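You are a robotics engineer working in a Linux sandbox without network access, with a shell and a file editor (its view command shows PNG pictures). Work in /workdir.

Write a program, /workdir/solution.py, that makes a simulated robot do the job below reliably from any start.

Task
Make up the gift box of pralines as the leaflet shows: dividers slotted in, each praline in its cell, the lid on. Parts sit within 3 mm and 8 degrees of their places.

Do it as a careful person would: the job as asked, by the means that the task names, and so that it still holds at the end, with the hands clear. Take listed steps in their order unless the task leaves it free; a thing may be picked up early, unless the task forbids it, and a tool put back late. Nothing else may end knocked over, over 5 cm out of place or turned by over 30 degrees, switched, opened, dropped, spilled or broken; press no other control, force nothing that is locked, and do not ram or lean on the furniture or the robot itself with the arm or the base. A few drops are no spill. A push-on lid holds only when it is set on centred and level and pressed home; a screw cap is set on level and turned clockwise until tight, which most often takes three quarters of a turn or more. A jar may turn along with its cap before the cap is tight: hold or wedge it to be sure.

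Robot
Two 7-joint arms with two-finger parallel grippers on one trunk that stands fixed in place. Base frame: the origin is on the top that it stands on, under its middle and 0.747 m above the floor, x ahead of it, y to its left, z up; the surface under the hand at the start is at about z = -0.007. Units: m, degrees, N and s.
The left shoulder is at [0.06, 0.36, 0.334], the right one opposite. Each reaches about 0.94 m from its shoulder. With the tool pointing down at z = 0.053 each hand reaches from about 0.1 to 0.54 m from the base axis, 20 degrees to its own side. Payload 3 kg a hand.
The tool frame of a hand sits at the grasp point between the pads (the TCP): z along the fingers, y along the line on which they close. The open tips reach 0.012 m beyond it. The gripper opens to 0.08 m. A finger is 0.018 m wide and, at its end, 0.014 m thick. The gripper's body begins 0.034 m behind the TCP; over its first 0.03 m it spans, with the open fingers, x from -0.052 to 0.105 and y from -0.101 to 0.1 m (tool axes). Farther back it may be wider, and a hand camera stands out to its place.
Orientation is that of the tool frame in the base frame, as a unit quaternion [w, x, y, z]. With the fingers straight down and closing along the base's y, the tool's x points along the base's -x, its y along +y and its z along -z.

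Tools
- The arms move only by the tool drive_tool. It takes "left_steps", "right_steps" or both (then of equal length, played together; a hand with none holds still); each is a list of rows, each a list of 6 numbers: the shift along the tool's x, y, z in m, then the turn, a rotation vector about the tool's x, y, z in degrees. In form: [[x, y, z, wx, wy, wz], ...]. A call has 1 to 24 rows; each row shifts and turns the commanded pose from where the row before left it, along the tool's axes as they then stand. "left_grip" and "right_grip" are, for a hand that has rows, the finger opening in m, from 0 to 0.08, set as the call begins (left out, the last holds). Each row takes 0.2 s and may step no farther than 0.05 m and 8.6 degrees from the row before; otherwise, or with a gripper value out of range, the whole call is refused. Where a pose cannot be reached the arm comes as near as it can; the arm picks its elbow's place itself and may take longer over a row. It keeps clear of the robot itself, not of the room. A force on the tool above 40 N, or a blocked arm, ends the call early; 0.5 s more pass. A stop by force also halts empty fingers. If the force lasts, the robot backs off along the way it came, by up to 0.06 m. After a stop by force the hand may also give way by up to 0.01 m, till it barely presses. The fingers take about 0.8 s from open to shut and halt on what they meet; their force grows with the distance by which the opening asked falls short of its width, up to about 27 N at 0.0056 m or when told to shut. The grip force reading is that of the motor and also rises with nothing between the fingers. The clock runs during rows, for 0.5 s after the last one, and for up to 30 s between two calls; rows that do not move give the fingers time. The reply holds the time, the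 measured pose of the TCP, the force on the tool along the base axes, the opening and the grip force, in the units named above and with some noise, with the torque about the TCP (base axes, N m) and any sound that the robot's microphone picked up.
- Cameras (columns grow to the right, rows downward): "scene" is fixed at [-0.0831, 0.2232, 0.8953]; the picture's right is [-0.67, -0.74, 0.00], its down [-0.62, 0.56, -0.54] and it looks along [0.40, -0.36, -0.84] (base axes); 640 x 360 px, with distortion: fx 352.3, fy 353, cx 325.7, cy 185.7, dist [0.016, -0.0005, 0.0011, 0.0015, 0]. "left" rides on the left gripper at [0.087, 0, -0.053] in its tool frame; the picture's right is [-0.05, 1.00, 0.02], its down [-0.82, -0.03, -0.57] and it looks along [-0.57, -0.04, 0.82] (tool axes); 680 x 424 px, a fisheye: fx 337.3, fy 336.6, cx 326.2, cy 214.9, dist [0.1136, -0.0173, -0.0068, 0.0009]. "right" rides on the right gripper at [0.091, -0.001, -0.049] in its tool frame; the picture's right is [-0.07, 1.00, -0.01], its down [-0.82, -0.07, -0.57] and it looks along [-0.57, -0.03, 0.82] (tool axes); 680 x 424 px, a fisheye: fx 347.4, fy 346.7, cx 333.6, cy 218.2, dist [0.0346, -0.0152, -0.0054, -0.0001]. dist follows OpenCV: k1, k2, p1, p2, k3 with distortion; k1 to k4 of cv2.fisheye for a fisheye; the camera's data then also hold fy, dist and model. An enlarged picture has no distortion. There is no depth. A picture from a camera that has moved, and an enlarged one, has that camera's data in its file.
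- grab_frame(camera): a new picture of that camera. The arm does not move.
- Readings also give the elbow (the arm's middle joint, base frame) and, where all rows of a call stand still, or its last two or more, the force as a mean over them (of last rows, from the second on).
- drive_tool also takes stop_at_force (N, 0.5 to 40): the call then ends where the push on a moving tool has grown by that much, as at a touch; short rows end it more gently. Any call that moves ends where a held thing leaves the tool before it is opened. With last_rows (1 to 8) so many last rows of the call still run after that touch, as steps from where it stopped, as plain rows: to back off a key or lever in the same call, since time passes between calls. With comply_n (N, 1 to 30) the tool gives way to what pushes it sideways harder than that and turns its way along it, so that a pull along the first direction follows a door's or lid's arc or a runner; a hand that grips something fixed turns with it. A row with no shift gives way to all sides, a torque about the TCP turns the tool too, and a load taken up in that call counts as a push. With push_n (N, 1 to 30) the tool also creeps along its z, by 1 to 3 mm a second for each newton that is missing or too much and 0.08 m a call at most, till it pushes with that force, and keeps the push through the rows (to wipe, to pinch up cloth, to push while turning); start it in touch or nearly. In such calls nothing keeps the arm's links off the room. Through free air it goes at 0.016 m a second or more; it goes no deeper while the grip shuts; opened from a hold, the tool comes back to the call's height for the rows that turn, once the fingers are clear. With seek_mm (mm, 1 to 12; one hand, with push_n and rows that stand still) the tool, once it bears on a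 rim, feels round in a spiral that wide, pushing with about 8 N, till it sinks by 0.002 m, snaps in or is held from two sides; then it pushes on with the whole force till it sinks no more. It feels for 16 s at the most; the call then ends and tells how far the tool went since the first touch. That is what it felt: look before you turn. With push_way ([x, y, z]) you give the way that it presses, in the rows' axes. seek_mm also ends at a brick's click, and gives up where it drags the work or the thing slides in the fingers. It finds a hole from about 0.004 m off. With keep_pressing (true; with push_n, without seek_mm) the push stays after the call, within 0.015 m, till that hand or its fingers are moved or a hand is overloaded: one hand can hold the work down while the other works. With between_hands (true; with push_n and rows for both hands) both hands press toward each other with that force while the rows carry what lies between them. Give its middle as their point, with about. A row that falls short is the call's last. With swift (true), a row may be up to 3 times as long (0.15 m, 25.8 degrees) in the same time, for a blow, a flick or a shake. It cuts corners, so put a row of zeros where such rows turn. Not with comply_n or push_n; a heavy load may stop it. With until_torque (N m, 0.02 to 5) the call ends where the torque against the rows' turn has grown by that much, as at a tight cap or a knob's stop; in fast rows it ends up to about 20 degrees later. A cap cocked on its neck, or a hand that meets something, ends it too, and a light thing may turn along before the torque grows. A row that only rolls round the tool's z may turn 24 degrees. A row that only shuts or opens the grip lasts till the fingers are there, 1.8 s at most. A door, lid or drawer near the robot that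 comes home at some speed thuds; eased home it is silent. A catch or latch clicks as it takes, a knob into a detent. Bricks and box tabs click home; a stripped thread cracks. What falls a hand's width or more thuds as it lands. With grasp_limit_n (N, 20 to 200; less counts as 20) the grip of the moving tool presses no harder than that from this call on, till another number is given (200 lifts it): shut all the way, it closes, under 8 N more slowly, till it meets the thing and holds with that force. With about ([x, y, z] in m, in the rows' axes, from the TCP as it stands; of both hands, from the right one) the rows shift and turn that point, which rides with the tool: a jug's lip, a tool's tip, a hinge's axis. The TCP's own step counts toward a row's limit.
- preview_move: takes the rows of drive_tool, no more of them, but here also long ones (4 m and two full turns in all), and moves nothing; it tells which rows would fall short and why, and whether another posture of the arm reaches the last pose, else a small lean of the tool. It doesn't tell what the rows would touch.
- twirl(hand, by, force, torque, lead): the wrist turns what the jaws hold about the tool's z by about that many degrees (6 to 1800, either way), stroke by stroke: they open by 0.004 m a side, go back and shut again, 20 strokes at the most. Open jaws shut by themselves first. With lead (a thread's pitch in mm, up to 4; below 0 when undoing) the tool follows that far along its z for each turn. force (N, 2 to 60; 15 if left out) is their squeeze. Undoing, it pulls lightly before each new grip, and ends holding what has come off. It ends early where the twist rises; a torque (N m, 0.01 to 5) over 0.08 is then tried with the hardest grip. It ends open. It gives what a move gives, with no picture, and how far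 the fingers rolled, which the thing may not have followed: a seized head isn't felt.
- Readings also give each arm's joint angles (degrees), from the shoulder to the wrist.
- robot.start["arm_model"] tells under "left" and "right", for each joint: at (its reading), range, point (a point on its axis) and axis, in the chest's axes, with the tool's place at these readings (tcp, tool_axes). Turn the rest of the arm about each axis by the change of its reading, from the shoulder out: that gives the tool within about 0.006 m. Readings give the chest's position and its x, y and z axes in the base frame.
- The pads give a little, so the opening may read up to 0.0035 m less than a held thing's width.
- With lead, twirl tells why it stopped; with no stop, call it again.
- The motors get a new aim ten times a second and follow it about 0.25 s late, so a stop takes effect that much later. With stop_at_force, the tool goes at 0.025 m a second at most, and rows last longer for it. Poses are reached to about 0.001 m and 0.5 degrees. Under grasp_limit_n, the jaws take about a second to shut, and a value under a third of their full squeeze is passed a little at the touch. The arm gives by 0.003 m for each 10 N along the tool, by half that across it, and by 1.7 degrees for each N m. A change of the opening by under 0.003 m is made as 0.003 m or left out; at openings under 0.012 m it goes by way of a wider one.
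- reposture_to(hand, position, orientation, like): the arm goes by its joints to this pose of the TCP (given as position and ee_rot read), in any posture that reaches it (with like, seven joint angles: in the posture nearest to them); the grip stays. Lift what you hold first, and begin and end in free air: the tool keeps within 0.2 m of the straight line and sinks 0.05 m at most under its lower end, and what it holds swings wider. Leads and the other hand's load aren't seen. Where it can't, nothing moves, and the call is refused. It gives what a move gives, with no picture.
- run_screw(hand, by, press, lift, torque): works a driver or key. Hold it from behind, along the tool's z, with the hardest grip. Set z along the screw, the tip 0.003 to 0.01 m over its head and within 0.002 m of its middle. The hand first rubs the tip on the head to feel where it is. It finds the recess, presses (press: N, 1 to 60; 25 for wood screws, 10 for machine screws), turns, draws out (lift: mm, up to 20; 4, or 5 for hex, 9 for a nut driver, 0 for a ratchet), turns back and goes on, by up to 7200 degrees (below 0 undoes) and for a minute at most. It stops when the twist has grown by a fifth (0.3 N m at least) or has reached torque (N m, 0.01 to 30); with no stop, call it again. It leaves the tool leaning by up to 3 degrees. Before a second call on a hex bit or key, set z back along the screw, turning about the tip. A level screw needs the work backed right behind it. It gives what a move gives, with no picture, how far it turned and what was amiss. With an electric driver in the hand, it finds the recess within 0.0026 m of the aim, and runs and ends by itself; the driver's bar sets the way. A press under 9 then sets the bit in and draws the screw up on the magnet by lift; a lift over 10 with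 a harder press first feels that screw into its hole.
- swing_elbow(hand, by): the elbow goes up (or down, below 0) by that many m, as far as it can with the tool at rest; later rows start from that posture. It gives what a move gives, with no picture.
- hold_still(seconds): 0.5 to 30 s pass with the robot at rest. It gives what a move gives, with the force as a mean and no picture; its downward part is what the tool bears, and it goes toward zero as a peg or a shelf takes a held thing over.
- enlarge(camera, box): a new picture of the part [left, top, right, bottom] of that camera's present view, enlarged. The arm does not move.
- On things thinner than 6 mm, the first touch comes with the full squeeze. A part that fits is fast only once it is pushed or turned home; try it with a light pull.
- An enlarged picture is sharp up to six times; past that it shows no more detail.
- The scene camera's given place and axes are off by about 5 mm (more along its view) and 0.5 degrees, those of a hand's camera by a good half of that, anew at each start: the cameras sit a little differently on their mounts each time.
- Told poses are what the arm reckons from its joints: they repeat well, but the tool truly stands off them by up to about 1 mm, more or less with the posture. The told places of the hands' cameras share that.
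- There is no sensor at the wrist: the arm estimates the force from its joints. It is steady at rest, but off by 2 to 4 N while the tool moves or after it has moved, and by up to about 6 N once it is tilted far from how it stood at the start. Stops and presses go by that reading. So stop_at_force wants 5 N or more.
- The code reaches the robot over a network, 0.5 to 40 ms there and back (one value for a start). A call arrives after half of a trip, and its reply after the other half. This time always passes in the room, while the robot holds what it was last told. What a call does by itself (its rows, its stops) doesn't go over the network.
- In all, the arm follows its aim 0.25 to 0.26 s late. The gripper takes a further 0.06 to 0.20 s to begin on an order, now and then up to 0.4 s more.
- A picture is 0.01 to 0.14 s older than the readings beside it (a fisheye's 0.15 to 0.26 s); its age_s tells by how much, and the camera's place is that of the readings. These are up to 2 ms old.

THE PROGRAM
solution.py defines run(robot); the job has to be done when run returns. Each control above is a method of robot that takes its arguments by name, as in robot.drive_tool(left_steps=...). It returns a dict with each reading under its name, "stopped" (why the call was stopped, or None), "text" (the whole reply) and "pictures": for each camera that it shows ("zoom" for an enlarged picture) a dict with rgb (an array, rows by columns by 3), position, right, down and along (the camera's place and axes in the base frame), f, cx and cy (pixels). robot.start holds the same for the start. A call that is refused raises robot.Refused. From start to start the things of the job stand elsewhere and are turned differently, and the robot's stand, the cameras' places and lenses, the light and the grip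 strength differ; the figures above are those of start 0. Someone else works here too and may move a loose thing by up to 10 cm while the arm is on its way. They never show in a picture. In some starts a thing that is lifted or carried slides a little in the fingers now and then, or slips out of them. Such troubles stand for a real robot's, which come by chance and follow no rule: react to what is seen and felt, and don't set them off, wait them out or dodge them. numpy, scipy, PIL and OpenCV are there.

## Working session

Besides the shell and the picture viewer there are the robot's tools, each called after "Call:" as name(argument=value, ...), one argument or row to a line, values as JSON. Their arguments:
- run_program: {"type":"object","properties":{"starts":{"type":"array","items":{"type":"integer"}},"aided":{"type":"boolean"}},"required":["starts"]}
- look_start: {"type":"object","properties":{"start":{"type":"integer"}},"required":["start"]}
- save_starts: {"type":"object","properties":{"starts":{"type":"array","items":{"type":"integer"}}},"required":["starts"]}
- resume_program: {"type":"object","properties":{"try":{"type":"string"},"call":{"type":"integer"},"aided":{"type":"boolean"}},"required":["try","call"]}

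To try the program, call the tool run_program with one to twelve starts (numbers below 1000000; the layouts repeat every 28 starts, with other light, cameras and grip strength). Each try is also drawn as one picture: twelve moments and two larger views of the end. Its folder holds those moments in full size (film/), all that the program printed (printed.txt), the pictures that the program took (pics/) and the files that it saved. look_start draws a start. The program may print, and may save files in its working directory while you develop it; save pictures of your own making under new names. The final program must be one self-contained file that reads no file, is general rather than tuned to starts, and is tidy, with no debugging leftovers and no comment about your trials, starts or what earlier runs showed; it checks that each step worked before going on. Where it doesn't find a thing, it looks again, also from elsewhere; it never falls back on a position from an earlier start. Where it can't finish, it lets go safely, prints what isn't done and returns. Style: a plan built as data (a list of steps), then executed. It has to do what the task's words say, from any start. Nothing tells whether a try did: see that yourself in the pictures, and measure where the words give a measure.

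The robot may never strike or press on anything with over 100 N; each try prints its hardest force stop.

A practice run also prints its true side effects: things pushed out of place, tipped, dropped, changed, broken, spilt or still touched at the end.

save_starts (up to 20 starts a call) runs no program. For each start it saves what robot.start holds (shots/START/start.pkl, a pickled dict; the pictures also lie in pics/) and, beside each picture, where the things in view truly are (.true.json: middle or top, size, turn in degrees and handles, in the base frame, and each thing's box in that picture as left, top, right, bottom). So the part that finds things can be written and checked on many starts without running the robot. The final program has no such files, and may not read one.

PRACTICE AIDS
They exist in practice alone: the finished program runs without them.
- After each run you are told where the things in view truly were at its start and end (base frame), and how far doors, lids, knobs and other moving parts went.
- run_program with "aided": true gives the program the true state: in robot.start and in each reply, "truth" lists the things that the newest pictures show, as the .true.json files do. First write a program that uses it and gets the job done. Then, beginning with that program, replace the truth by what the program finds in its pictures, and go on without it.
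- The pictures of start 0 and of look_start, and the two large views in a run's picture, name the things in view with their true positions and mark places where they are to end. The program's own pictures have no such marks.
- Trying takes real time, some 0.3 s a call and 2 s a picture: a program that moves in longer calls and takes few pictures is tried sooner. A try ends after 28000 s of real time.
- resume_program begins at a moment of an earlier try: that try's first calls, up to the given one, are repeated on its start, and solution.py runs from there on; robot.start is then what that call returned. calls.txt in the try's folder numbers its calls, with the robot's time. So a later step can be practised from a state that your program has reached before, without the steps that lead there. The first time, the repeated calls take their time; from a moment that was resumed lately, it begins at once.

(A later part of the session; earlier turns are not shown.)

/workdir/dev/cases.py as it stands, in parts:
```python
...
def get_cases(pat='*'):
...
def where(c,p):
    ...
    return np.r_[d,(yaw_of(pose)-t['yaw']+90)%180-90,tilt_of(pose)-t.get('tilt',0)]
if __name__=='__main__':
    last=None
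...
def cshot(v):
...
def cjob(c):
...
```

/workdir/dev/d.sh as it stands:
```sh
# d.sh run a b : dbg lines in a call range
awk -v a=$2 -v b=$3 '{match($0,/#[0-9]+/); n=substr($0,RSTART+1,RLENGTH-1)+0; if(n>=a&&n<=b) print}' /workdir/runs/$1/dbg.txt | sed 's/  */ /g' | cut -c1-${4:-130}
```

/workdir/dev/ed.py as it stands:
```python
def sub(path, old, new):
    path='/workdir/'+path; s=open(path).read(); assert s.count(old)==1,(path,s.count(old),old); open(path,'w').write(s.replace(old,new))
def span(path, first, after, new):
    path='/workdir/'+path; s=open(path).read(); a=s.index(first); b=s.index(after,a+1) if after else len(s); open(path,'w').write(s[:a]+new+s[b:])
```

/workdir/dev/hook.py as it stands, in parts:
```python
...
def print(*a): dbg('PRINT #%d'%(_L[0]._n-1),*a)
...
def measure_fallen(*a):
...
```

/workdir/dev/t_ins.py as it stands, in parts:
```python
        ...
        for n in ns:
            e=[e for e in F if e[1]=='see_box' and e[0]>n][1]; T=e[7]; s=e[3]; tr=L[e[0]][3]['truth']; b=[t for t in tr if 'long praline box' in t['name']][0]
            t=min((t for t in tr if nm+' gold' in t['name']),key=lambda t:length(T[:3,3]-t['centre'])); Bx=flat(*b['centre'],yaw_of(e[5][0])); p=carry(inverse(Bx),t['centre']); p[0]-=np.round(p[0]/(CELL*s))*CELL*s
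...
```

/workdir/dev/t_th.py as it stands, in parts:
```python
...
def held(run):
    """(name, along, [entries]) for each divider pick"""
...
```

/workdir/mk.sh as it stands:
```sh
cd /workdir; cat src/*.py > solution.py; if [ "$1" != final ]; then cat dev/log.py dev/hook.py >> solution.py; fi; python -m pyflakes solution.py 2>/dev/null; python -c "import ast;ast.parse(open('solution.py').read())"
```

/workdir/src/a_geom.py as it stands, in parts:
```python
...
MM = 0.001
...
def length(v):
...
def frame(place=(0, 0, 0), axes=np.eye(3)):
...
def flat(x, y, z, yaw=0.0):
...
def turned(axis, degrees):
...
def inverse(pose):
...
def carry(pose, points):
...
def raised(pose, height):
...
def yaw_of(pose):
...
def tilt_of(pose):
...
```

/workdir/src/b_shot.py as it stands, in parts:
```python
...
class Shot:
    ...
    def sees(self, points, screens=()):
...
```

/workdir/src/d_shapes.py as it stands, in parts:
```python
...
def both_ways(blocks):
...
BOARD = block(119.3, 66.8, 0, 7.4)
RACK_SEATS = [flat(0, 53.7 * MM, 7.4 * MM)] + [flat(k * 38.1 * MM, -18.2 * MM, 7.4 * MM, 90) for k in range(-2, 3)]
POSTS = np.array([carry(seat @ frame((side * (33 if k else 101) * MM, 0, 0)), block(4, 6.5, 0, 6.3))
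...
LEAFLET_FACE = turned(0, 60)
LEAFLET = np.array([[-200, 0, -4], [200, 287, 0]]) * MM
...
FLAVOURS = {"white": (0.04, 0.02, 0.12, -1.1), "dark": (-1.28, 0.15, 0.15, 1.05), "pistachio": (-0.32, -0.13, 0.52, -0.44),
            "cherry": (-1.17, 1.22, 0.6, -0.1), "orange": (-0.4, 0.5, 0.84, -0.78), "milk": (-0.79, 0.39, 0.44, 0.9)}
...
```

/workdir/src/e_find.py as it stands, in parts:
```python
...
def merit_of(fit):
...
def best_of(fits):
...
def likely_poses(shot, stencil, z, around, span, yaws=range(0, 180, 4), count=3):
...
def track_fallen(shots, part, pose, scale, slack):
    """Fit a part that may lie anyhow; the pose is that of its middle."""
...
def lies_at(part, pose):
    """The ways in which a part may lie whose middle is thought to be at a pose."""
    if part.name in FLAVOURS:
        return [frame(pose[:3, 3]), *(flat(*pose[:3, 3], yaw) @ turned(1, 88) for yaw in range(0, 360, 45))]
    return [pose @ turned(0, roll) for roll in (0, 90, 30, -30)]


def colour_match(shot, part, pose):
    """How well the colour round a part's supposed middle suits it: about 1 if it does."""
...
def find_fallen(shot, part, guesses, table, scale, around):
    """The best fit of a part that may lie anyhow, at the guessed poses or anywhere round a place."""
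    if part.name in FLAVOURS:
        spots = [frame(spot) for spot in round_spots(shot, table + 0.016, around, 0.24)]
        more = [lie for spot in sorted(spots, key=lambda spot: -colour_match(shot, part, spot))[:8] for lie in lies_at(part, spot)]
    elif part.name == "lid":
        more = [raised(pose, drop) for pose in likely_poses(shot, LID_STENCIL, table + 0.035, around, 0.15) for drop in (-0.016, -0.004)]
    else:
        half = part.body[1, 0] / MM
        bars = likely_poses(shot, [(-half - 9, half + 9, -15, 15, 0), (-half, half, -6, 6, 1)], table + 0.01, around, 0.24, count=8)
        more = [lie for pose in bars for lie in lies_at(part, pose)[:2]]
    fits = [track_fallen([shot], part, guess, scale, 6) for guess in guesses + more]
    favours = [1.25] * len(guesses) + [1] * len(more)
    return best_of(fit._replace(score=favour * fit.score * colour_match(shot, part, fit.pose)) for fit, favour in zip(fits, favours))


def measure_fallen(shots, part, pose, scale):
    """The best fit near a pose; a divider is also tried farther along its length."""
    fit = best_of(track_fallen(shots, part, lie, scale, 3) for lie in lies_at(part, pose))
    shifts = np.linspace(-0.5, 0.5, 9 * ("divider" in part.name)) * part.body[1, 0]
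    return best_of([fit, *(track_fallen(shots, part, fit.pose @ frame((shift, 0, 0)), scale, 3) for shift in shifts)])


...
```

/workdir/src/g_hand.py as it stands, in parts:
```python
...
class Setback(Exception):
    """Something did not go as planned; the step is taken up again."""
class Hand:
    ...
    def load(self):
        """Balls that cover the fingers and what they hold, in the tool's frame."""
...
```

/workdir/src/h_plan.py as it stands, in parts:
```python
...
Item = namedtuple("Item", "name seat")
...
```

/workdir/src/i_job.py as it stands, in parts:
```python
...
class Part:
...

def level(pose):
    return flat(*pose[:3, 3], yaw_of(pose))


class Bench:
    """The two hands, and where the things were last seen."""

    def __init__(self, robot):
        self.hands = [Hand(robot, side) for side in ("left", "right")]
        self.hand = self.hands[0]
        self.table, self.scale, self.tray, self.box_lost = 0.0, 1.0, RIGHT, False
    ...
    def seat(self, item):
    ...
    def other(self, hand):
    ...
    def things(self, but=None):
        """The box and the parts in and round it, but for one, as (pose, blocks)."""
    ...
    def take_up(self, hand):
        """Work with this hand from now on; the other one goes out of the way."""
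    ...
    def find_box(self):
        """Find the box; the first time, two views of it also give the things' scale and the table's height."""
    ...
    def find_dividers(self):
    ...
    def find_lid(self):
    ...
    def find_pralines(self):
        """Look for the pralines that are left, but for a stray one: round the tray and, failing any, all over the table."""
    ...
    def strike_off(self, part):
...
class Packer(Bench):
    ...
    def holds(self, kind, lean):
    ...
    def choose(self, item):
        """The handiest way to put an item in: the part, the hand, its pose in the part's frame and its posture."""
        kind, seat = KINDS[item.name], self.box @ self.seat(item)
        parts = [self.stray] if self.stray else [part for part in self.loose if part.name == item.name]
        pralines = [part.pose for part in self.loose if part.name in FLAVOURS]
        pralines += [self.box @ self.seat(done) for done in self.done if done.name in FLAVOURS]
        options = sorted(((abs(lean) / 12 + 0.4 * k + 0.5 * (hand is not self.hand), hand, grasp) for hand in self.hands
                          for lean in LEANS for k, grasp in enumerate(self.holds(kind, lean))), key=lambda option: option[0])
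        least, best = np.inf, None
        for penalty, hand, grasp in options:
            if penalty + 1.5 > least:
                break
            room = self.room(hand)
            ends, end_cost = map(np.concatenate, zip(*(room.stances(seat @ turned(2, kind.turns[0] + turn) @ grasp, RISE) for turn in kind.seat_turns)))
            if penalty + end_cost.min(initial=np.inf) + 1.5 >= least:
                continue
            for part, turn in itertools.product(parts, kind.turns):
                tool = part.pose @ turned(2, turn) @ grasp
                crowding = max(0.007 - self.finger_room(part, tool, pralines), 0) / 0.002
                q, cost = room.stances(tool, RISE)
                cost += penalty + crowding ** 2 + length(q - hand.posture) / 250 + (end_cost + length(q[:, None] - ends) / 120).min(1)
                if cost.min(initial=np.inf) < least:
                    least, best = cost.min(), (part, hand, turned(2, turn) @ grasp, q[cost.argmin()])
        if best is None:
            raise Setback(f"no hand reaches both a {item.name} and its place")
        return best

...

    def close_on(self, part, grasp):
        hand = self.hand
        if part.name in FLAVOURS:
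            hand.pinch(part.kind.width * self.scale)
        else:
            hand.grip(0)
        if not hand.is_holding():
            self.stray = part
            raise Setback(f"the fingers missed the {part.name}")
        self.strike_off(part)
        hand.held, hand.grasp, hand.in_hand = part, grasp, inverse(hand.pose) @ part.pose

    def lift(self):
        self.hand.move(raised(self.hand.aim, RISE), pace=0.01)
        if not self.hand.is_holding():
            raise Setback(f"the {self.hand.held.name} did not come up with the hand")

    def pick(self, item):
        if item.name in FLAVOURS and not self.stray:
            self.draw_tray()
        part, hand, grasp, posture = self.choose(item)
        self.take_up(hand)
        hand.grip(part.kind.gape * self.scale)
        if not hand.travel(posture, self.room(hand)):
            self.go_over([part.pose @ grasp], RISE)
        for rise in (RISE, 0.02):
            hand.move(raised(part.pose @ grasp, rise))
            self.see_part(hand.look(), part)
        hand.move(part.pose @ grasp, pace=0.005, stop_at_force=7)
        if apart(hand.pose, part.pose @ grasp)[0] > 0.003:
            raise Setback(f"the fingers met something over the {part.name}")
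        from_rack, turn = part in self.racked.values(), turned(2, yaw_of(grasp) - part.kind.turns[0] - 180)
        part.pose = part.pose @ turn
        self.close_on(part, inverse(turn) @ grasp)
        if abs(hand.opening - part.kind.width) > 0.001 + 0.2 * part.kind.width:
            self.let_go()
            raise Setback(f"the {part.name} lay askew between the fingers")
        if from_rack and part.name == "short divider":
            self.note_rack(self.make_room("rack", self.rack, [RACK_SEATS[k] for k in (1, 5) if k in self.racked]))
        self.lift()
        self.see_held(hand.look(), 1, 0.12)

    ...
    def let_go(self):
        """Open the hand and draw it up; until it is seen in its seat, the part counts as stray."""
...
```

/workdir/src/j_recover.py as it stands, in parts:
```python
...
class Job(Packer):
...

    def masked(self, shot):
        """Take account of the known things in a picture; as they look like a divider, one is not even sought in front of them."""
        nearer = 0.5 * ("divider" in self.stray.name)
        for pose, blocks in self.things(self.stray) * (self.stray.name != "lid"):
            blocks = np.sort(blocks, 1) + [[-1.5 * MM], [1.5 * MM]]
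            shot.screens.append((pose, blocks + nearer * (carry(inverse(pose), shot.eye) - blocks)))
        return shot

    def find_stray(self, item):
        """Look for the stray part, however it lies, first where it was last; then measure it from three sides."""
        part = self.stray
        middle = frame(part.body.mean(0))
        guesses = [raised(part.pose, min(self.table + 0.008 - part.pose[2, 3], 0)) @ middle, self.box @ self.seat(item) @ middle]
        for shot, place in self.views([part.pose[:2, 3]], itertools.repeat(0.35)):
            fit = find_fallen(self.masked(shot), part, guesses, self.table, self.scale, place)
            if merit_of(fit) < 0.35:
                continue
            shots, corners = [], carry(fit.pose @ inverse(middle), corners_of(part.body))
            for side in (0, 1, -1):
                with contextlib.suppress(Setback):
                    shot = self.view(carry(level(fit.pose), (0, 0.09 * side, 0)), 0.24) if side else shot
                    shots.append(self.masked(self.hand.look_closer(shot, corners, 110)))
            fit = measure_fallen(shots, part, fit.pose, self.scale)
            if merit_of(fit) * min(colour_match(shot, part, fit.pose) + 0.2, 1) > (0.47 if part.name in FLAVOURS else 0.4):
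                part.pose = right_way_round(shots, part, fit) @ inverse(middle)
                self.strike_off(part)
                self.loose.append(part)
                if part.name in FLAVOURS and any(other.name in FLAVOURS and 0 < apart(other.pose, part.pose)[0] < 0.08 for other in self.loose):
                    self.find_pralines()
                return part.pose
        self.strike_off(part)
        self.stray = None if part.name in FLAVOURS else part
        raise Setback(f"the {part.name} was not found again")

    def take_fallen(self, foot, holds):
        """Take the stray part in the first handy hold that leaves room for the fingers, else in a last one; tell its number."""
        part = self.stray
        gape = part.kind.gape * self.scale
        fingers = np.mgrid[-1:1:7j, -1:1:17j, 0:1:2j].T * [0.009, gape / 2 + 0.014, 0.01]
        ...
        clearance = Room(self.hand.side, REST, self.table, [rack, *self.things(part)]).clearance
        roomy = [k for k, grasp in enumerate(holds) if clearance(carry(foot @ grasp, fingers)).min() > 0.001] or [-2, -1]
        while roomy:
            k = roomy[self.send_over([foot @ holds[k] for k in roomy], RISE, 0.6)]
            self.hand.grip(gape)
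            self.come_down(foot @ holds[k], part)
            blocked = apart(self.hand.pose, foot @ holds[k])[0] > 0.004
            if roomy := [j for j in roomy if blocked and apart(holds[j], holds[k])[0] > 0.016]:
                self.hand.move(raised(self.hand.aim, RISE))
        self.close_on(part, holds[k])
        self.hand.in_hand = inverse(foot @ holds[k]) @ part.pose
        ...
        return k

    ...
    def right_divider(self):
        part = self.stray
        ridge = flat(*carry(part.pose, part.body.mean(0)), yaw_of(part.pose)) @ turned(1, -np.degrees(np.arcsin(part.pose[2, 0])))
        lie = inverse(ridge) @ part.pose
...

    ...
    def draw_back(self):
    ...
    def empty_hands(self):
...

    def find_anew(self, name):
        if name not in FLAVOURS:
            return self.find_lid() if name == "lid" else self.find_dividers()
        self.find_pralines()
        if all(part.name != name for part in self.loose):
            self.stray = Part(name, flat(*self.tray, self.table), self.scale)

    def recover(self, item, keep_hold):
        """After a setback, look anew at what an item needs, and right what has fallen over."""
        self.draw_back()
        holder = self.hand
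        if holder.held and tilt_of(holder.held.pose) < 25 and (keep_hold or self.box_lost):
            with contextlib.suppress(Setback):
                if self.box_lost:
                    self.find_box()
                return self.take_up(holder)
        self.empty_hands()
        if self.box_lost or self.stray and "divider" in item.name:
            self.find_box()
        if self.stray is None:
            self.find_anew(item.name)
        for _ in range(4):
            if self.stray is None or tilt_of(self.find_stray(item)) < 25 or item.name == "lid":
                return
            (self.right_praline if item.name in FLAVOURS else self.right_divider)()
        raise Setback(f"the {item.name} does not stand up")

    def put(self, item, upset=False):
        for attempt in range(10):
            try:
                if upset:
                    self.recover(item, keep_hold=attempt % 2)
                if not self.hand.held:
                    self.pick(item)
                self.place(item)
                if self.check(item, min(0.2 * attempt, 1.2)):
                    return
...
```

```bash
cd /workdir/dev; python - <<'E'
from ed import *
sub('src/d_shapes.py','RACK_SEATS = [','BOARD_SIDES = both_ways(np.array([[[119, -66, 0], [119, 66, 7]], [[-119, 66.5, 0], [119, 66.5, 7]]]) * MM)\nRACK_SEATS = [')
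sub('src/j_recover.py','self.things(self.stray) * (self.stray.name != "lid"):','[(self.rack, BOARD_SIDES * self.scale), *self.things(self.stray)] * (self.stray.name != "lid"):')
E
cd ..; cat > dev/t_st4.py <<'E'
"""every wide view: stage 1; and stage 2 where close views of its best candidate exist"""
from cases import *
from multiprocessing import Pool
W=[]
for c in get_cases():
    tr=[t for v in c['views'] for t in v['truth'] or []]; b=[t for t in tr if 'praline box' in t['name'] and 'lid' not in t['name']]
    if b and length(np.subtract(b[0]['centre'],c['box'][:3,3])[:2])>.003 or not c['clean']: continue
    V=c['views']
    for k,v in enumerate(V):
        if not v['zoom'] and v['tool'][2,3]-c['table']>.22: W.append((c,k))
def one(i):
    c,k=W[i]; j=cjob(c); part=j.stray; V=c['views']; s=cshot(V[k]); middle=frame(part.body.mean(0)); word=part.name.split()[0]+' gold'
    s.screens.append((j.leaflet.pose @ LEAFLET_FACE, [LEAFLET * j.leaflet.scale]))
    g=[raised(part.pose, min(j.table + 0.008 - part.pose[2, 3], 0)) @ middle, j.box @ j.seat(Item(*c['item'])) @ middle]
    place=carry(s.camera,(0,-.15*.35,.35))[:2]
    f=find_fallen(j.masked(s),part,g,j.table,j.scale,place)
    if f.pose is None: return None
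    def true(f): return any((lambda d:abs(d[0])<.5*part.body[1,0] and length(d[1:])<.016)(carry(inverse(f.pose),t['centre'])) for t in c['true'])
    out=[i,true(f),f.score,f.share]
    if k+1<len(V) and V[k+1]['zoom']:
        Z=[j.masked(cshot(v)) for v in V[k+1:k+6] if v['zoom']]
        if all(cshot(v).sees(f.pose[None,:3,3]).all() for v in V[k+1:k+6] if v['zoom']):
            f=measure_fallen(Z,part,f.pose,j.scale); out+=[true(f),f.score,f.share,min(colour_match(cshot(V[min(k+4,len(V)-2)]),part,f.pose)+.2,1)]
    return out,f.pose
if __name__=='__main__':
    with Pool(2) as p: S=[s for s in p.map(one,range(len(W))) if s]
    pickle.dump(S,open('/tmp/st4.pkl','wb')); q=lambda a:np.percentile(a,[0,3,10,50,90,100]).round(2) if len(a) else None
    A=np.array([s[:4] for s,_ in S],float); B=np.array([s for s,_ in S if len(s)>4],float)
    for v in (1,0):
        a=A[A[:,1]==v]; b=B[B[:,4]==v]; print(v,'st1',len(a),q(a[:,2]*a[:,3]),'st2',len(b),q(b[:,5]*b[:,6]*b[:,7]))
    for s,p in S:
        c,k=W[s[0]]
        if len(s)>4 and (s[5]*s[6]*s[7]<.5 if s[4] else s[5]*s[6]*s[7]>.38) or not s[1] and (s[2]*s[3]>.42 or k==0): print('%s/%d.%d%s'%(c['run'][1:3]+c['run'][-3:],c['n'],k,c['item'][0][0]),where(c,p[:3,3]),' '.join('%.2g'%v for v in s[1:]))
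E
python dev/t_st4.py 2>&1 | head -c 4000
```

```text
1 st1 189 [0.14 0.32 0.5  0.89 1.25 1.39] st2 170 [0.25 0.44 0.55 0.75 0.85 0.91]
0 st1 78 [0.   0.02 0.06 0.26 0.64 1.28] st2 37 [0.02 0.04 0.08 0.25 0.48 0.67]
44149/347.0s table 0 0.38 0.45
44160/72.0l box 0 1 0.47 0 0.63 0.46 0.31
44160/182.0l table 0 0.099 0.92
44160/218.0l box 0 1.2 0.48 0 0.79 0.7 0.2
44162/72.0l rack 0 0.32 0.81 0 0.32 0.79 1
44162/456.0s box 0 0.73 0.27
44162/456.6s rack 0 0.97 0.53 0 0.65 0.39 1
44162/539.0s rack 0 0.29 0.96
44162/813.13s table 0 1.3 0.81 1 0.79 0.99 1
44162/813.27s table 0 0.83 0.83 1 0.79 0.71 1
44162/813.33s table 0 1.3 1 1 0.77 1 1
44162/907.13s table 0 1.3 0.82 1 0.72 0.99 1
44162/907.27s table 0 0.91 0.85
44164/646.0s rack 0 0.39 0.91 0 0.38 0.75 1
44164/671.0s box 0 1.1 0.58 0 0.26 0.75 0.48
44166/60.0l rack 0 0.33 0.9 0 0.43 0.72 0.98
44166/97.0l box 0 0.88 0.83 0 0.55 0.38 1
44166/158.0l box 0 0.72 0.81 0 0.95 0.25 1
44166/185.0l box 0 1.1 0.72 0 0.94 0.25 1
44166/212.0l box 0 1.2 0.34 0 0.92 0.34 1
44166/238.0l box 0 1.3 0.37 0 0.9 0.31 1
44166/264.0l box 0 1.1 0.5 0 0.97 0.37 1
45149/67.0l box 0 0.82 0.27 0 0.9 0.49 1
45149/95.0l box 0 0.45 0.44
45149/406.0s rack 1 0.81 0.89 1 0.49 0.51 1
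45149/586.0s rack 1 0.88 0.89 1 0.7 0.66 1
45160/163.0l table 1 0.5 1 1 0.58 1 0.76
45160/193.0l table 1 0.44 1 1 0.6 0.74 0.87
45160/242.0l table 0 0.21 0.87
45160/284.0l box 0 0.79 0.03
45160/284.9l box 0 1.1 0.61 0 0.13 0.75 0.2
45160/284.17l box 0 1.1 0.58 0 0.21 0.84 0.2
45160/390.0l table 0 0.24 1
45160/482.0l table 0 0.23 0.78
45160/543.0l table 1 0.56 1 1 0.57 0.98 0.64
45160/622.0l box 0 1.3 0.064
45160/717.0l table 0 0.19 1
45160/717.7l table 1 0.45 0.76 1 0.48 0.79 0.9
45160/717.13l box 0 1.5 0.31 0 0.85 0.45 1
45160/807.0l box 0 0.66 0.51 0 0.65 0.48 0.29
45162/790.0s box 1 0.92 0.81 1 0.8 0.61 1
45164/439.0s rack 0 0.7 0.58 0 0.51 0.25 1
45166/68.0l box 0 0.76 0.44 0 0.85 0.46 1
45166/92.0l rack 0 0.13 0.73
45166/151.0l table 0 0.19 1
45166/151.1l rack 1 0.53 0.6 1 0.6 0.78 1
45166/345.0s rack 1 0.7 1 1 0.52 0.92 1
45166/687.0s rack 1 0.43 0.94 1 0.54 0.94 0.98
45166/718.0s box 0 1.1 0.33 0 0.96 0.26 1
45168/85.0l rack 1 0.43 0.93 1 0.49 0.96 1
45168/206.0s box 0 0.89 0.47 0 0.47 0.28 1
45168/366.0s box 0 0.5 0.94 0 0.69 0.98 0.88
45168/428.0s table 0 0.61 1 0 0.62 1 0.86
45168/510.0s table 0 0.6 1 0 0.62 1 0.89
45168/604.0s table 0 0.5 1 0 0.67 1 1
45171/404.0s rack 1 1.1 0.89 1 0.83 0.47 1
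```

```bash
cd /workdir; cat > dev/t_st5.py <<'E'
from t_st4 import *
import t_st4,cases,lib
S=pickle.load(open('/tmp/st4.pkl','rb'))
I=[s[0] for s,_ in S if (not s[1] or s[2]*s[3]<.7 or s[3]<.9) and not (W[s[0]][0]['run']=='045_start168' and W[s[0]][0]['n']>230)]
def cand(i,m):
    c,k=W[i]; j=cjob(c); part=j.stray; s=cshot(c['views'][k]); middle=frame(part.body.mean(0))
    s.screens.append((j.leaflet.pose @ LEAFLET_FACE, [LEAFLET * j.leaflet.scale]))
    for p,b in [(j.rack, BOARD_SIDES * j.scale),*j.things(part)]: s.screens.append((p,(np.sort(b,1)+[[-m*MM],[m*MM]]+carry(inverse(p),s.eye))/2))
    g=[raised(part.pose, min(j.table + 0.008 - part.pose[2, 3], 0)) @ middle, j.box @ j.seat(Item(*c['item'])) @ middle]
    half=part.body[1,0]/MM; around=carry(s.camera,(0,-.15*.35,.35))[:2]
    more=[lie for pose in likely_poses(s,[(-half-9,half+9,-15,15,0),(-half,half,-6,6,1)],j.table+.01,around,.24,count=8) for lie in lies_at(part,pose)[:2]]
    out=[]
    for n,p in enumerate(g+more):
        f=track_fallen([s],part,p,j.scale,6)
        out.append((n<2,f.score,f.share,colour_match(s,part,f.pose),any((lambda d:abs(d[0])<.6*part.body[1,0] and length(d[1:])<.022)(carry(inverse(f.pose),t['centre'])) for t in c['true'])))
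    return np.array(out,float)
if __name__=='__main__':
  for m in map(float,sys.argv[1:]):
    with Pool(2) as p: R=p.starmap(cand,[(i,m) for i in I])
    pickle.dump(R,open('/tmp/st5_%s.pkl'%m,'wb'))
    for pw,cap in ((.5,1.2),(1,1.2),(1,1),(1.5,1),(2,1),(2,.8)):
        ab=np.array([[((1+.25*r[:,0])*r[:,1]*r[:,2]**pw*np.minimum(r[:,3]/min(cap,1),max(cap,1))*(r[:,4]==v)).max() for v in (1,0)] for r in R]); has=ab[:,0]>.05
        print(m,pw,cap,'views',len(ab),'with true',has.sum(),'beaten',(has&(ab[:,1]>ab[:,0])).sum(),'true',np.percentile(ab[has,0],[5,20,50]).round(2),'false',np.percentile(ab[:,1],[50,90,97]).round(2))
E
python dev/t_st5.py 1.5 3 4.5 2>&1 | head -c 4000
```

```text
1.5 0.5 1.2 views 142 with true 94 beaten 19 true [0.21 0.42 0.61] false [0.32 0.67 0.81]
1.5 1 1.2 views 142 with true 93 beaten 12 true [0.18 0.38 0.59] false [0.24 0.47 0.63]
1.5 1 1 views 142 with true 93 beaten 13 true [0.18 0.38 0.58] false [0.24 0.43 0.58]
1.5 1.5 1 views 142 with true 93 beaten 10 true [0.14 0.34 0.56] false [0.21 0.4  0.49]
1.5 2 1 views 142 with true 93 beaten 8 true [0.1  0.33 0.55] false [0.19 0.35 0.47]
1.5 2 0.8 views 142 with true 93 beaten 8 true [0.12 0.39 0.63] false [0.23 0.42 0.5 ]
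3.0 0.5 1.2 views 142 with true 94 beaten 8 true [0.2  0.43 0.59] false [0.22 0.58 0.73]
3.0 1 1.2 views 142 with true 94 beaten 7 true [0.14 0.36 0.58] false [0.18 0.42 0.56]
3.0 1 1 views 142 with true 94 beaten 7 true [0.14 0.36 0.57] false [0.18 0.38 0.53]
3.0 1.5 1 views 142 with true 93 beaten 9 true [0.09 0.35 0.53] false [0.16 0.33 0.45]
3.0 2 1 views 142 with true 91 beaten 8 true [0.08 0.32 0.53] false [0.14 0.32 0.43]
3.0 2 0.8 views 142 with true 91 beaten 9 true [0.1  0.39 0.61] false [0.18 0.38 0.49]
4.5 0.5 1.2 views 142 with true 94 beaten 5 true [0.22 0.43 0.6 ] false [0.19 0.49 0.63]
4.5 1 1.2 views 142 with true 93 beaten 7 true [0.15 0.4  0.57] false [0.16 0.35 0.47]
4.5 1 1 views 142 with true 93 beaten 7 true [0.15 0.4  0.56] false [0.16 0.35 0.45]
4.5 1.5 1 views 142 with true 93 beaten 8 true [0.1  0.34 0.52] false [0.15 0.3  0.4 ]
4.5 2 1 views 142 with true 91 beaten 7 true [0.12 0.3  0.5 ] false [0.13 0.27 0.37]
4.5 2 0.8 views 142 with true 91 beaten 7 true [0.16 0.36 0.56] false [0.16 0.34 0.41]
```

```bash
cd /workdir; cat src/a_geom.py | sed -n 1,200p | grep -vE '^\s*$' | head -c 3300
```

```text
"""Make up the gift box of pralines: dividers slotted in, pralines in their cells, the lid on."""
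import contextlib
import itertools
from collections import namedtuple
import cv2
import numpy as np
from scipy.linalg import block_diag
from scipy.optimize import linear_sum_assignment
from scipy.spatial.transform import Rotation
MM = 0.001
# ---------------------------------------------------------------- poses (4 x 4 matrices)
def dot(a, b):
    return np.einsum("...i,...i->...", a, b)
def length(v):
    return np.sqrt(dot(v, v))
def unit(v):
    return v / np.maximum(length(v), 1e-12)[..., None]
def spin(axis, degrees):
    a = np.radians(np.asarray(degrees, float))
    i, j = (axis + 1) % 3, (axis + 2) % 3
    m = np.zeros(a.shape + (3, 3))
    m[..., axis, axis] = 1
    m[..., i, i] = m[..., j, j] = np.cos(a)
    m[..., j, i] = np.sin(a)
    m[..., i, j] = -np.sin(a)
    return m
def frame(place=(0, 0, 0), axes=np.eye(3)):
    pose = np.eye(4)
    pose[:3, :3], pose[:3, 3] = axes, place
    return pose
def flat(x, y, z, yaw=0.0):
    return frame((x, y, z), spin(2, yaw))
def turned(axis, degrees):
    return frame(axes=spin(axis, degrees))
def nudge(step):
    """The pose of a shift (m) and a rotation vector (degrees)."""
    return frame(step[:3], cv2.Rodrigues(np.radians(np.asarray(step[3:6], float)))[0])
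def step_of(pose):
    return np.r_[pose[:3, 3], Rotation.from_matrix(pose[:3, :3]).as_rotvec(degrees=True)]
def inverse(pose):
    return frame(-pose[:3, :3].T @ pose[:3, 3], pose[:3, :3].T)
def carry(pose, points):
    return np.asarray(points) @ pose[:3, :3].T + pose[:3, 3]
def raised(pose, height):
    return frame((0, 0, height)) @ pose
def yaw_of(pose):
    return np.degrees(np.arctan2(pose[1, 0], pose[0, 0]))
def tilt_of(pose):
    return np.degrees(np.arccos(np.clip(pose[2, 2], -1, 1)))
def apart(a, b):
    """Distance and angle between two poses."""
    step = step_of(inverse(a) @ b)
    return length(step[:3]), length(step[3:])
def differ(a, b, distance, angle):
    return np.greater(apart(a, b), (distance, angle)).any()
DOWN = turned(1, 180)
```

```bash
cd /workdir/dev; python - <<'E'
from ed import *
sub('src/i_job.py','''def level(pose):
    return flat(*pose[:3, 3], yaw_of(pose))


''','')
sub('src/a_geom.py','def apart(a, b):','''def level(pose):
    return flat(*pose[:3, 3], yaw_of(pose))


def unrolled(pose):
    """The pose with the same x axis whose y axis is level."""
    return level(pose) @ turned(1, -np.degrees(np.arcsin(np.clip(pose[2, 0], -1, 1))))


def apart(a, b):''')
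sub('src/e_find.py','return [pose @ turned(0, roll) for roll in (0, 90, 30, -30)]','return [unrolled(pose) @ turned(0, roll) for roll in (0, 90, 30, -30, 60, -60)]')
sub('src/e_find.py','''    return best_of(fit._replace(score=favour * fit.score * colour_match(shot, part, fit.pose)) for fit, favour in zip(fits, favours))
''','''    if "divider" in part.name:
        favours *= np.sqrt([fit.share for fit in fits])
    return best_of(fit._replace(score=favour * fit.score * colour_match(shot, part, fit.pose)) for fit, favour in zip(fits, favours))
''')
sub('src/e_find.py','favours = [1.25] * len(guesses) + [1] * len(more)','favours = np.repeat([1.25, 1], [len(guesses), len(more)])')
sub('src/e_find.py','''    """The best fit near a pose; a divider is also tried farther along its length."""
    fit = best_of(track_fallen(shots, part, lie, scale, 3) for lie in lies_at(part, pose))
''','''    """The best fit near a pose, rather upright or flat than aslant; a divider is also tried farther along its length."""
    fit = max((track_fallen(shots, part, lie, scale, 3) for lie in [pose, *lies_at(part, pose)]),
              key=lambda fit: merit_of(fit) * (1 - 0.13 * abs(np.sin(2 * np.radians(tilt_of(fit.pose))))))
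''')
sub('src/e_find.py','''    return best_of([fit, *(track_fallen(shots, part, fit.pose @ frame((shift, 0, 0)), scale, 3) for shift in shifts)])''',
'''    others = [track_fallen(shots, part, fit.pose @ frame((shift, 0, 0)), scale, 3) for shift in shifts]
    return best_of([fit, *(other for other in others if abs(carry(inverse(fit.pose), other.pose[:3, 3])[0]) > 3 * MM)])''')
# masks
sub('src/j_recover.py','def masked(self, shot):','def masked(self, shot, margin=1.5):')
sub('src/j_recover.py','np.sort(blocks, 1) + [[-1.5 * MM], [1.5 * MM]]','np.sort(blocks, 1) + [[-margin * MM], [margin * MM]]')
sub('src/j_recover.py','''        middle = frame(part.body.mean(0))
        guesses''','''        middle = frame(part.body.mean(0))
        margin, least_share, least_merit = (4, 0.55, 0.37) if "divider" in part.name else (1.5, 0, 0.4 if part.name == "lid" else 0.47)
        guesses''')
sub('src/j_recover.py','''find_fallen(self.masked(shot), part, guesses, self.table, self.scale, place)
            if merit_of(fit) < 0.35:''','''find_fallen(self.masked(shot, margin), part, guesses, self.table, self.scale, place)
            if merit_of(fit) < 0.8 * least_merit:''')
sub('src/j_recover.py','''            if merit_of(fit) * min(colour_match(shot, part, fit.pose) + 0.2, 1) > (0.47 if part.name in FLAVOURS else 0.4):''',
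'''            if fit.share > least_share and merit_of(fit) * min(colour_match(shot, part, fit.pose) + 0.2, 1) > least_merit:''')
sub('src/j_recover.py','self.stray = None if part.name in FLAVOURS else part','self.stray = part if part.name == "lid" else None')
sub('src/j_recover.py','''.min() > 0.001] or [-2, -1]
        while roomy:''','''.min() > 0.001]
        if not roomy and part.name == "short divider" and self.racked and apart(foot, self.rack)[0] < 0.13:
            self.strike_off(part)
            self.stray = None
            raise Setback("the short divider lies too near others in the rack, and is left till last")
        roomy = roomy or [-2, -1]
        while roomy:''')
sub('src/j_recover.py','self.close_on(part, holds[k])','self.close_on(part, holds[k], part.kind.body[1, 2])')
sub('src/j_recover.py','ridge = flat(*carry(part.pose, part.body.mean(0)), yaw_of(part.pose)) @ turned(1, -np.degrees(np.arcsin(part.pose[2, 0])))','ridge = unrolled(part.pose @ frame(part.body.mean(0)))')
span('src/j_recover.py','    def find_anew(self, name):','    def put(self, item','''    def find_anew(self, name):
        """Look for parts of a kind where they are kept; if there is none, one has gone astray."""
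        if name == "lid":
            self.find_lid()
        elif name in FLAVOURS:
            self.find_pralines()
        elif self.racked:
            self.find_dividers()
        if all(part.name != name for part in self.loose):
            self.stray = Part(name, flat(*self.tray, self.table) if name in FLAVOURS else self.rack, self.scale)

    def recover(self, item, attempt):
        """After a setback, look anew at what an item needs, and right what has fallen over.

        At some attempts the part is also stood elsewhere, so as to get a new hold on it.
        """
        self.draw_back()
        holder = self.hand
        if holder.held and tilt_of(holder.held.pose) < 25 and (attempt % 2 or self.box_lost):
            with contextlib.suppress(Setback):
                if self.box_lost:
                    self.find_box()
                return self.take_up(holder)
        elsewhere = "divider" in item.name and attempt % 3 == 0 and not holder.held
        self.empty_hands()
        if self.box_lost or self.stray and "divider" in item.name:
            self.find_box()
        if self.stray is None:
            self.find_anew(item.name)
        for most_tilt in (-1 if elsewhere else 25, 25, 25, 25):
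            if self.stray is None or tilt_of(self.find_stray(item)) < most_tilt or item.name == "lid":
                return
            (self.right_praline if item.name in FLAVOURS else self.right_divider)()
        raise Setback(f"the {item.name} does not stand up")

''')
sub('src/j_recover.py','self.recover(item, keep_hold=attempt % 2)','self.recover(item, attempt)')
sub('src/i_job.py','''    def close_on(self, part, grasp):
        hand = self.hand
''','''    def close_on(self, part, grasp, *other_widths):
        hand = self.hand
''')
sub('src/i_job.py','''inverse(hand.pose) @ part.pose

''','''inverse(hand.pose) @ part.pose
        if all(abs(hand.opening - width) > 0.001 + 0.2 * width for width in (part.kind.width, *other_widths)):
            self.let_go()
            raise Setback(f"the {part.name} lay askew between the fingers")

''')
sub('src/i_job.py','''        if abs(hand.opening - part.kind.width) > 0.001 + 0.2 * part.kind.width:
            self.let_go()
            raise Setback(f"the {part.name} lay askew between the fingers")
''','')
sub('src/i_job.py','''if part.name == item.name]
''','''if part.name == item.name]
        if not parts:
            raise Setback(f"no {item.name} is at hand")
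''')
E
cd ..; sh mk.sh; sh dev/d.sh 045_start168 73 192 110 | grep -aE 'measured|PRINT|see_part|see_held|check' | head -c 1800;  python dev/tr.py 045_start168 'long gold' 115 120 125 130 | head -c 600
```

```text
PRINT #73 Setback with the long divider: forced.
 #99 measured p [260.4 160.5 12.6] yaw 98.34 tilt [-1.45 -1.32] s 1.0418 score 0.49 share 0.99
 #107 see_part p [259.7 159.3 3.5] yaw 98.56 tilt [-1.43 -1.37] s 1.0418 score 0.49 share 0.74
 #109 see_part p [259.8 158.4 3.4] yaw 98.52 tilt [ 0.05 -0.11] s 1.0418 score 0.50 share 0.54
 #113 see_held [ 0.1 0. 0.1 -180. -0. 0.1] score 0.61 share 0.17
 #113 see_held [ -0.2 -0. 0.1 -180. -0. -0.8] score 0.61 share 0.17
 #118 see_held [ 0.1 0.3 -0. -180. -0.3 0.1] score 0.69 share 0.17
 #118 see_held [ 0.1 0.3 -0.9 -180. -0.3 -1.9] score 0.70 share 0.17
 #120 see_held [ 0.1 -0. -0. -180. -0.1 0.1] score 0.60 share 0.17
 #120 see_held [ 0.1 -0. -0.3 -180. -0.1 -0.5] score 0.61 share 0.17
#126 check long divider cpu 34
 #130 check [-0. -5.5 0. 0.2 -0. 2.1] score 0.81 share 0.85
!! #130 check: the long divider does not sit in its place
PRINT #130 Setback with the long divider: the long divider does not sit in its place.
 #153 measured p [ 247.5 -161.5 11.6] yaw -149.91 tilt [2.5 1.54] s 1.0418 score 0.80 share 0.89
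 #159 see_part p [ 248.9 -161.5 3.7] yaw -149.78 tilt [2.6 1.62] s 1.0418 score 0.74 share 0.75
 #161 see_part p [ 250.3 -160.8 5.1] yaw -149.90 tilt [ 0.12 -0.02] s 1.0418 score 0.72 share 0.61
 #165 see_held [ 0.6 0.4 -0.3 -180. -0.3 -0. ] score 0.43 share 0.27
 #165 see_held [ -1.5 -0.2 4.1 -179.8 0.1 -6.4] score 0.74 share 0.26
 #168 see_held [ -1.5 -0.2 4.1 -179.8 0.2 -6.4] score 0.70 share 0.26
 #168 see_held [ -1.5 -0.2 4.2 -179.8 0.2 -6.3] score 0.70 share 0.26
 #170 see_held [ -1.5 -0.3 4.2 -179.8 0.2 -6.4] score 0.72 share 0.26
 #170 see_held [ -1.5 -0.3 4.2 -179.8 0.2 -6.4] score 0.72 share 0.26
#175 check long divider cpu 43
 #178 check [-0. -0.2 0. 0.2 -0. -0.1] score 0.79 share 0.85
 #184 see_part p [214.1115 box [0.217, -0.178, 0.001] -150.0 [-55.7, -114.5, 56.0] y-38 t3
120 box [0.217, -0.178, 0.001] -150.0 [3.6, 0.2, 30.0] y0 t5
125 box [0.251, -0.158, 0.001] -150.0 [4.1, 1.1, 9.0] y0 t3
130 box [0.251, -0.158, 0.001] -150.0 [4.1, 1.1, 9.0] y0 t3
```

```bash
cd /workdir; N=3 timeout 250 python dev/fake.py 0 2>&1 | tail -3 | head -c 600; sh mk.sh; cat dev/resume.py dev/probe_div.py >> solution.py; python -c "import ast;ast.parse(open('solution.py').read())"
```

```text
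 0 lll22 | {'box'} balked 0 calls 97 cpu 12
```

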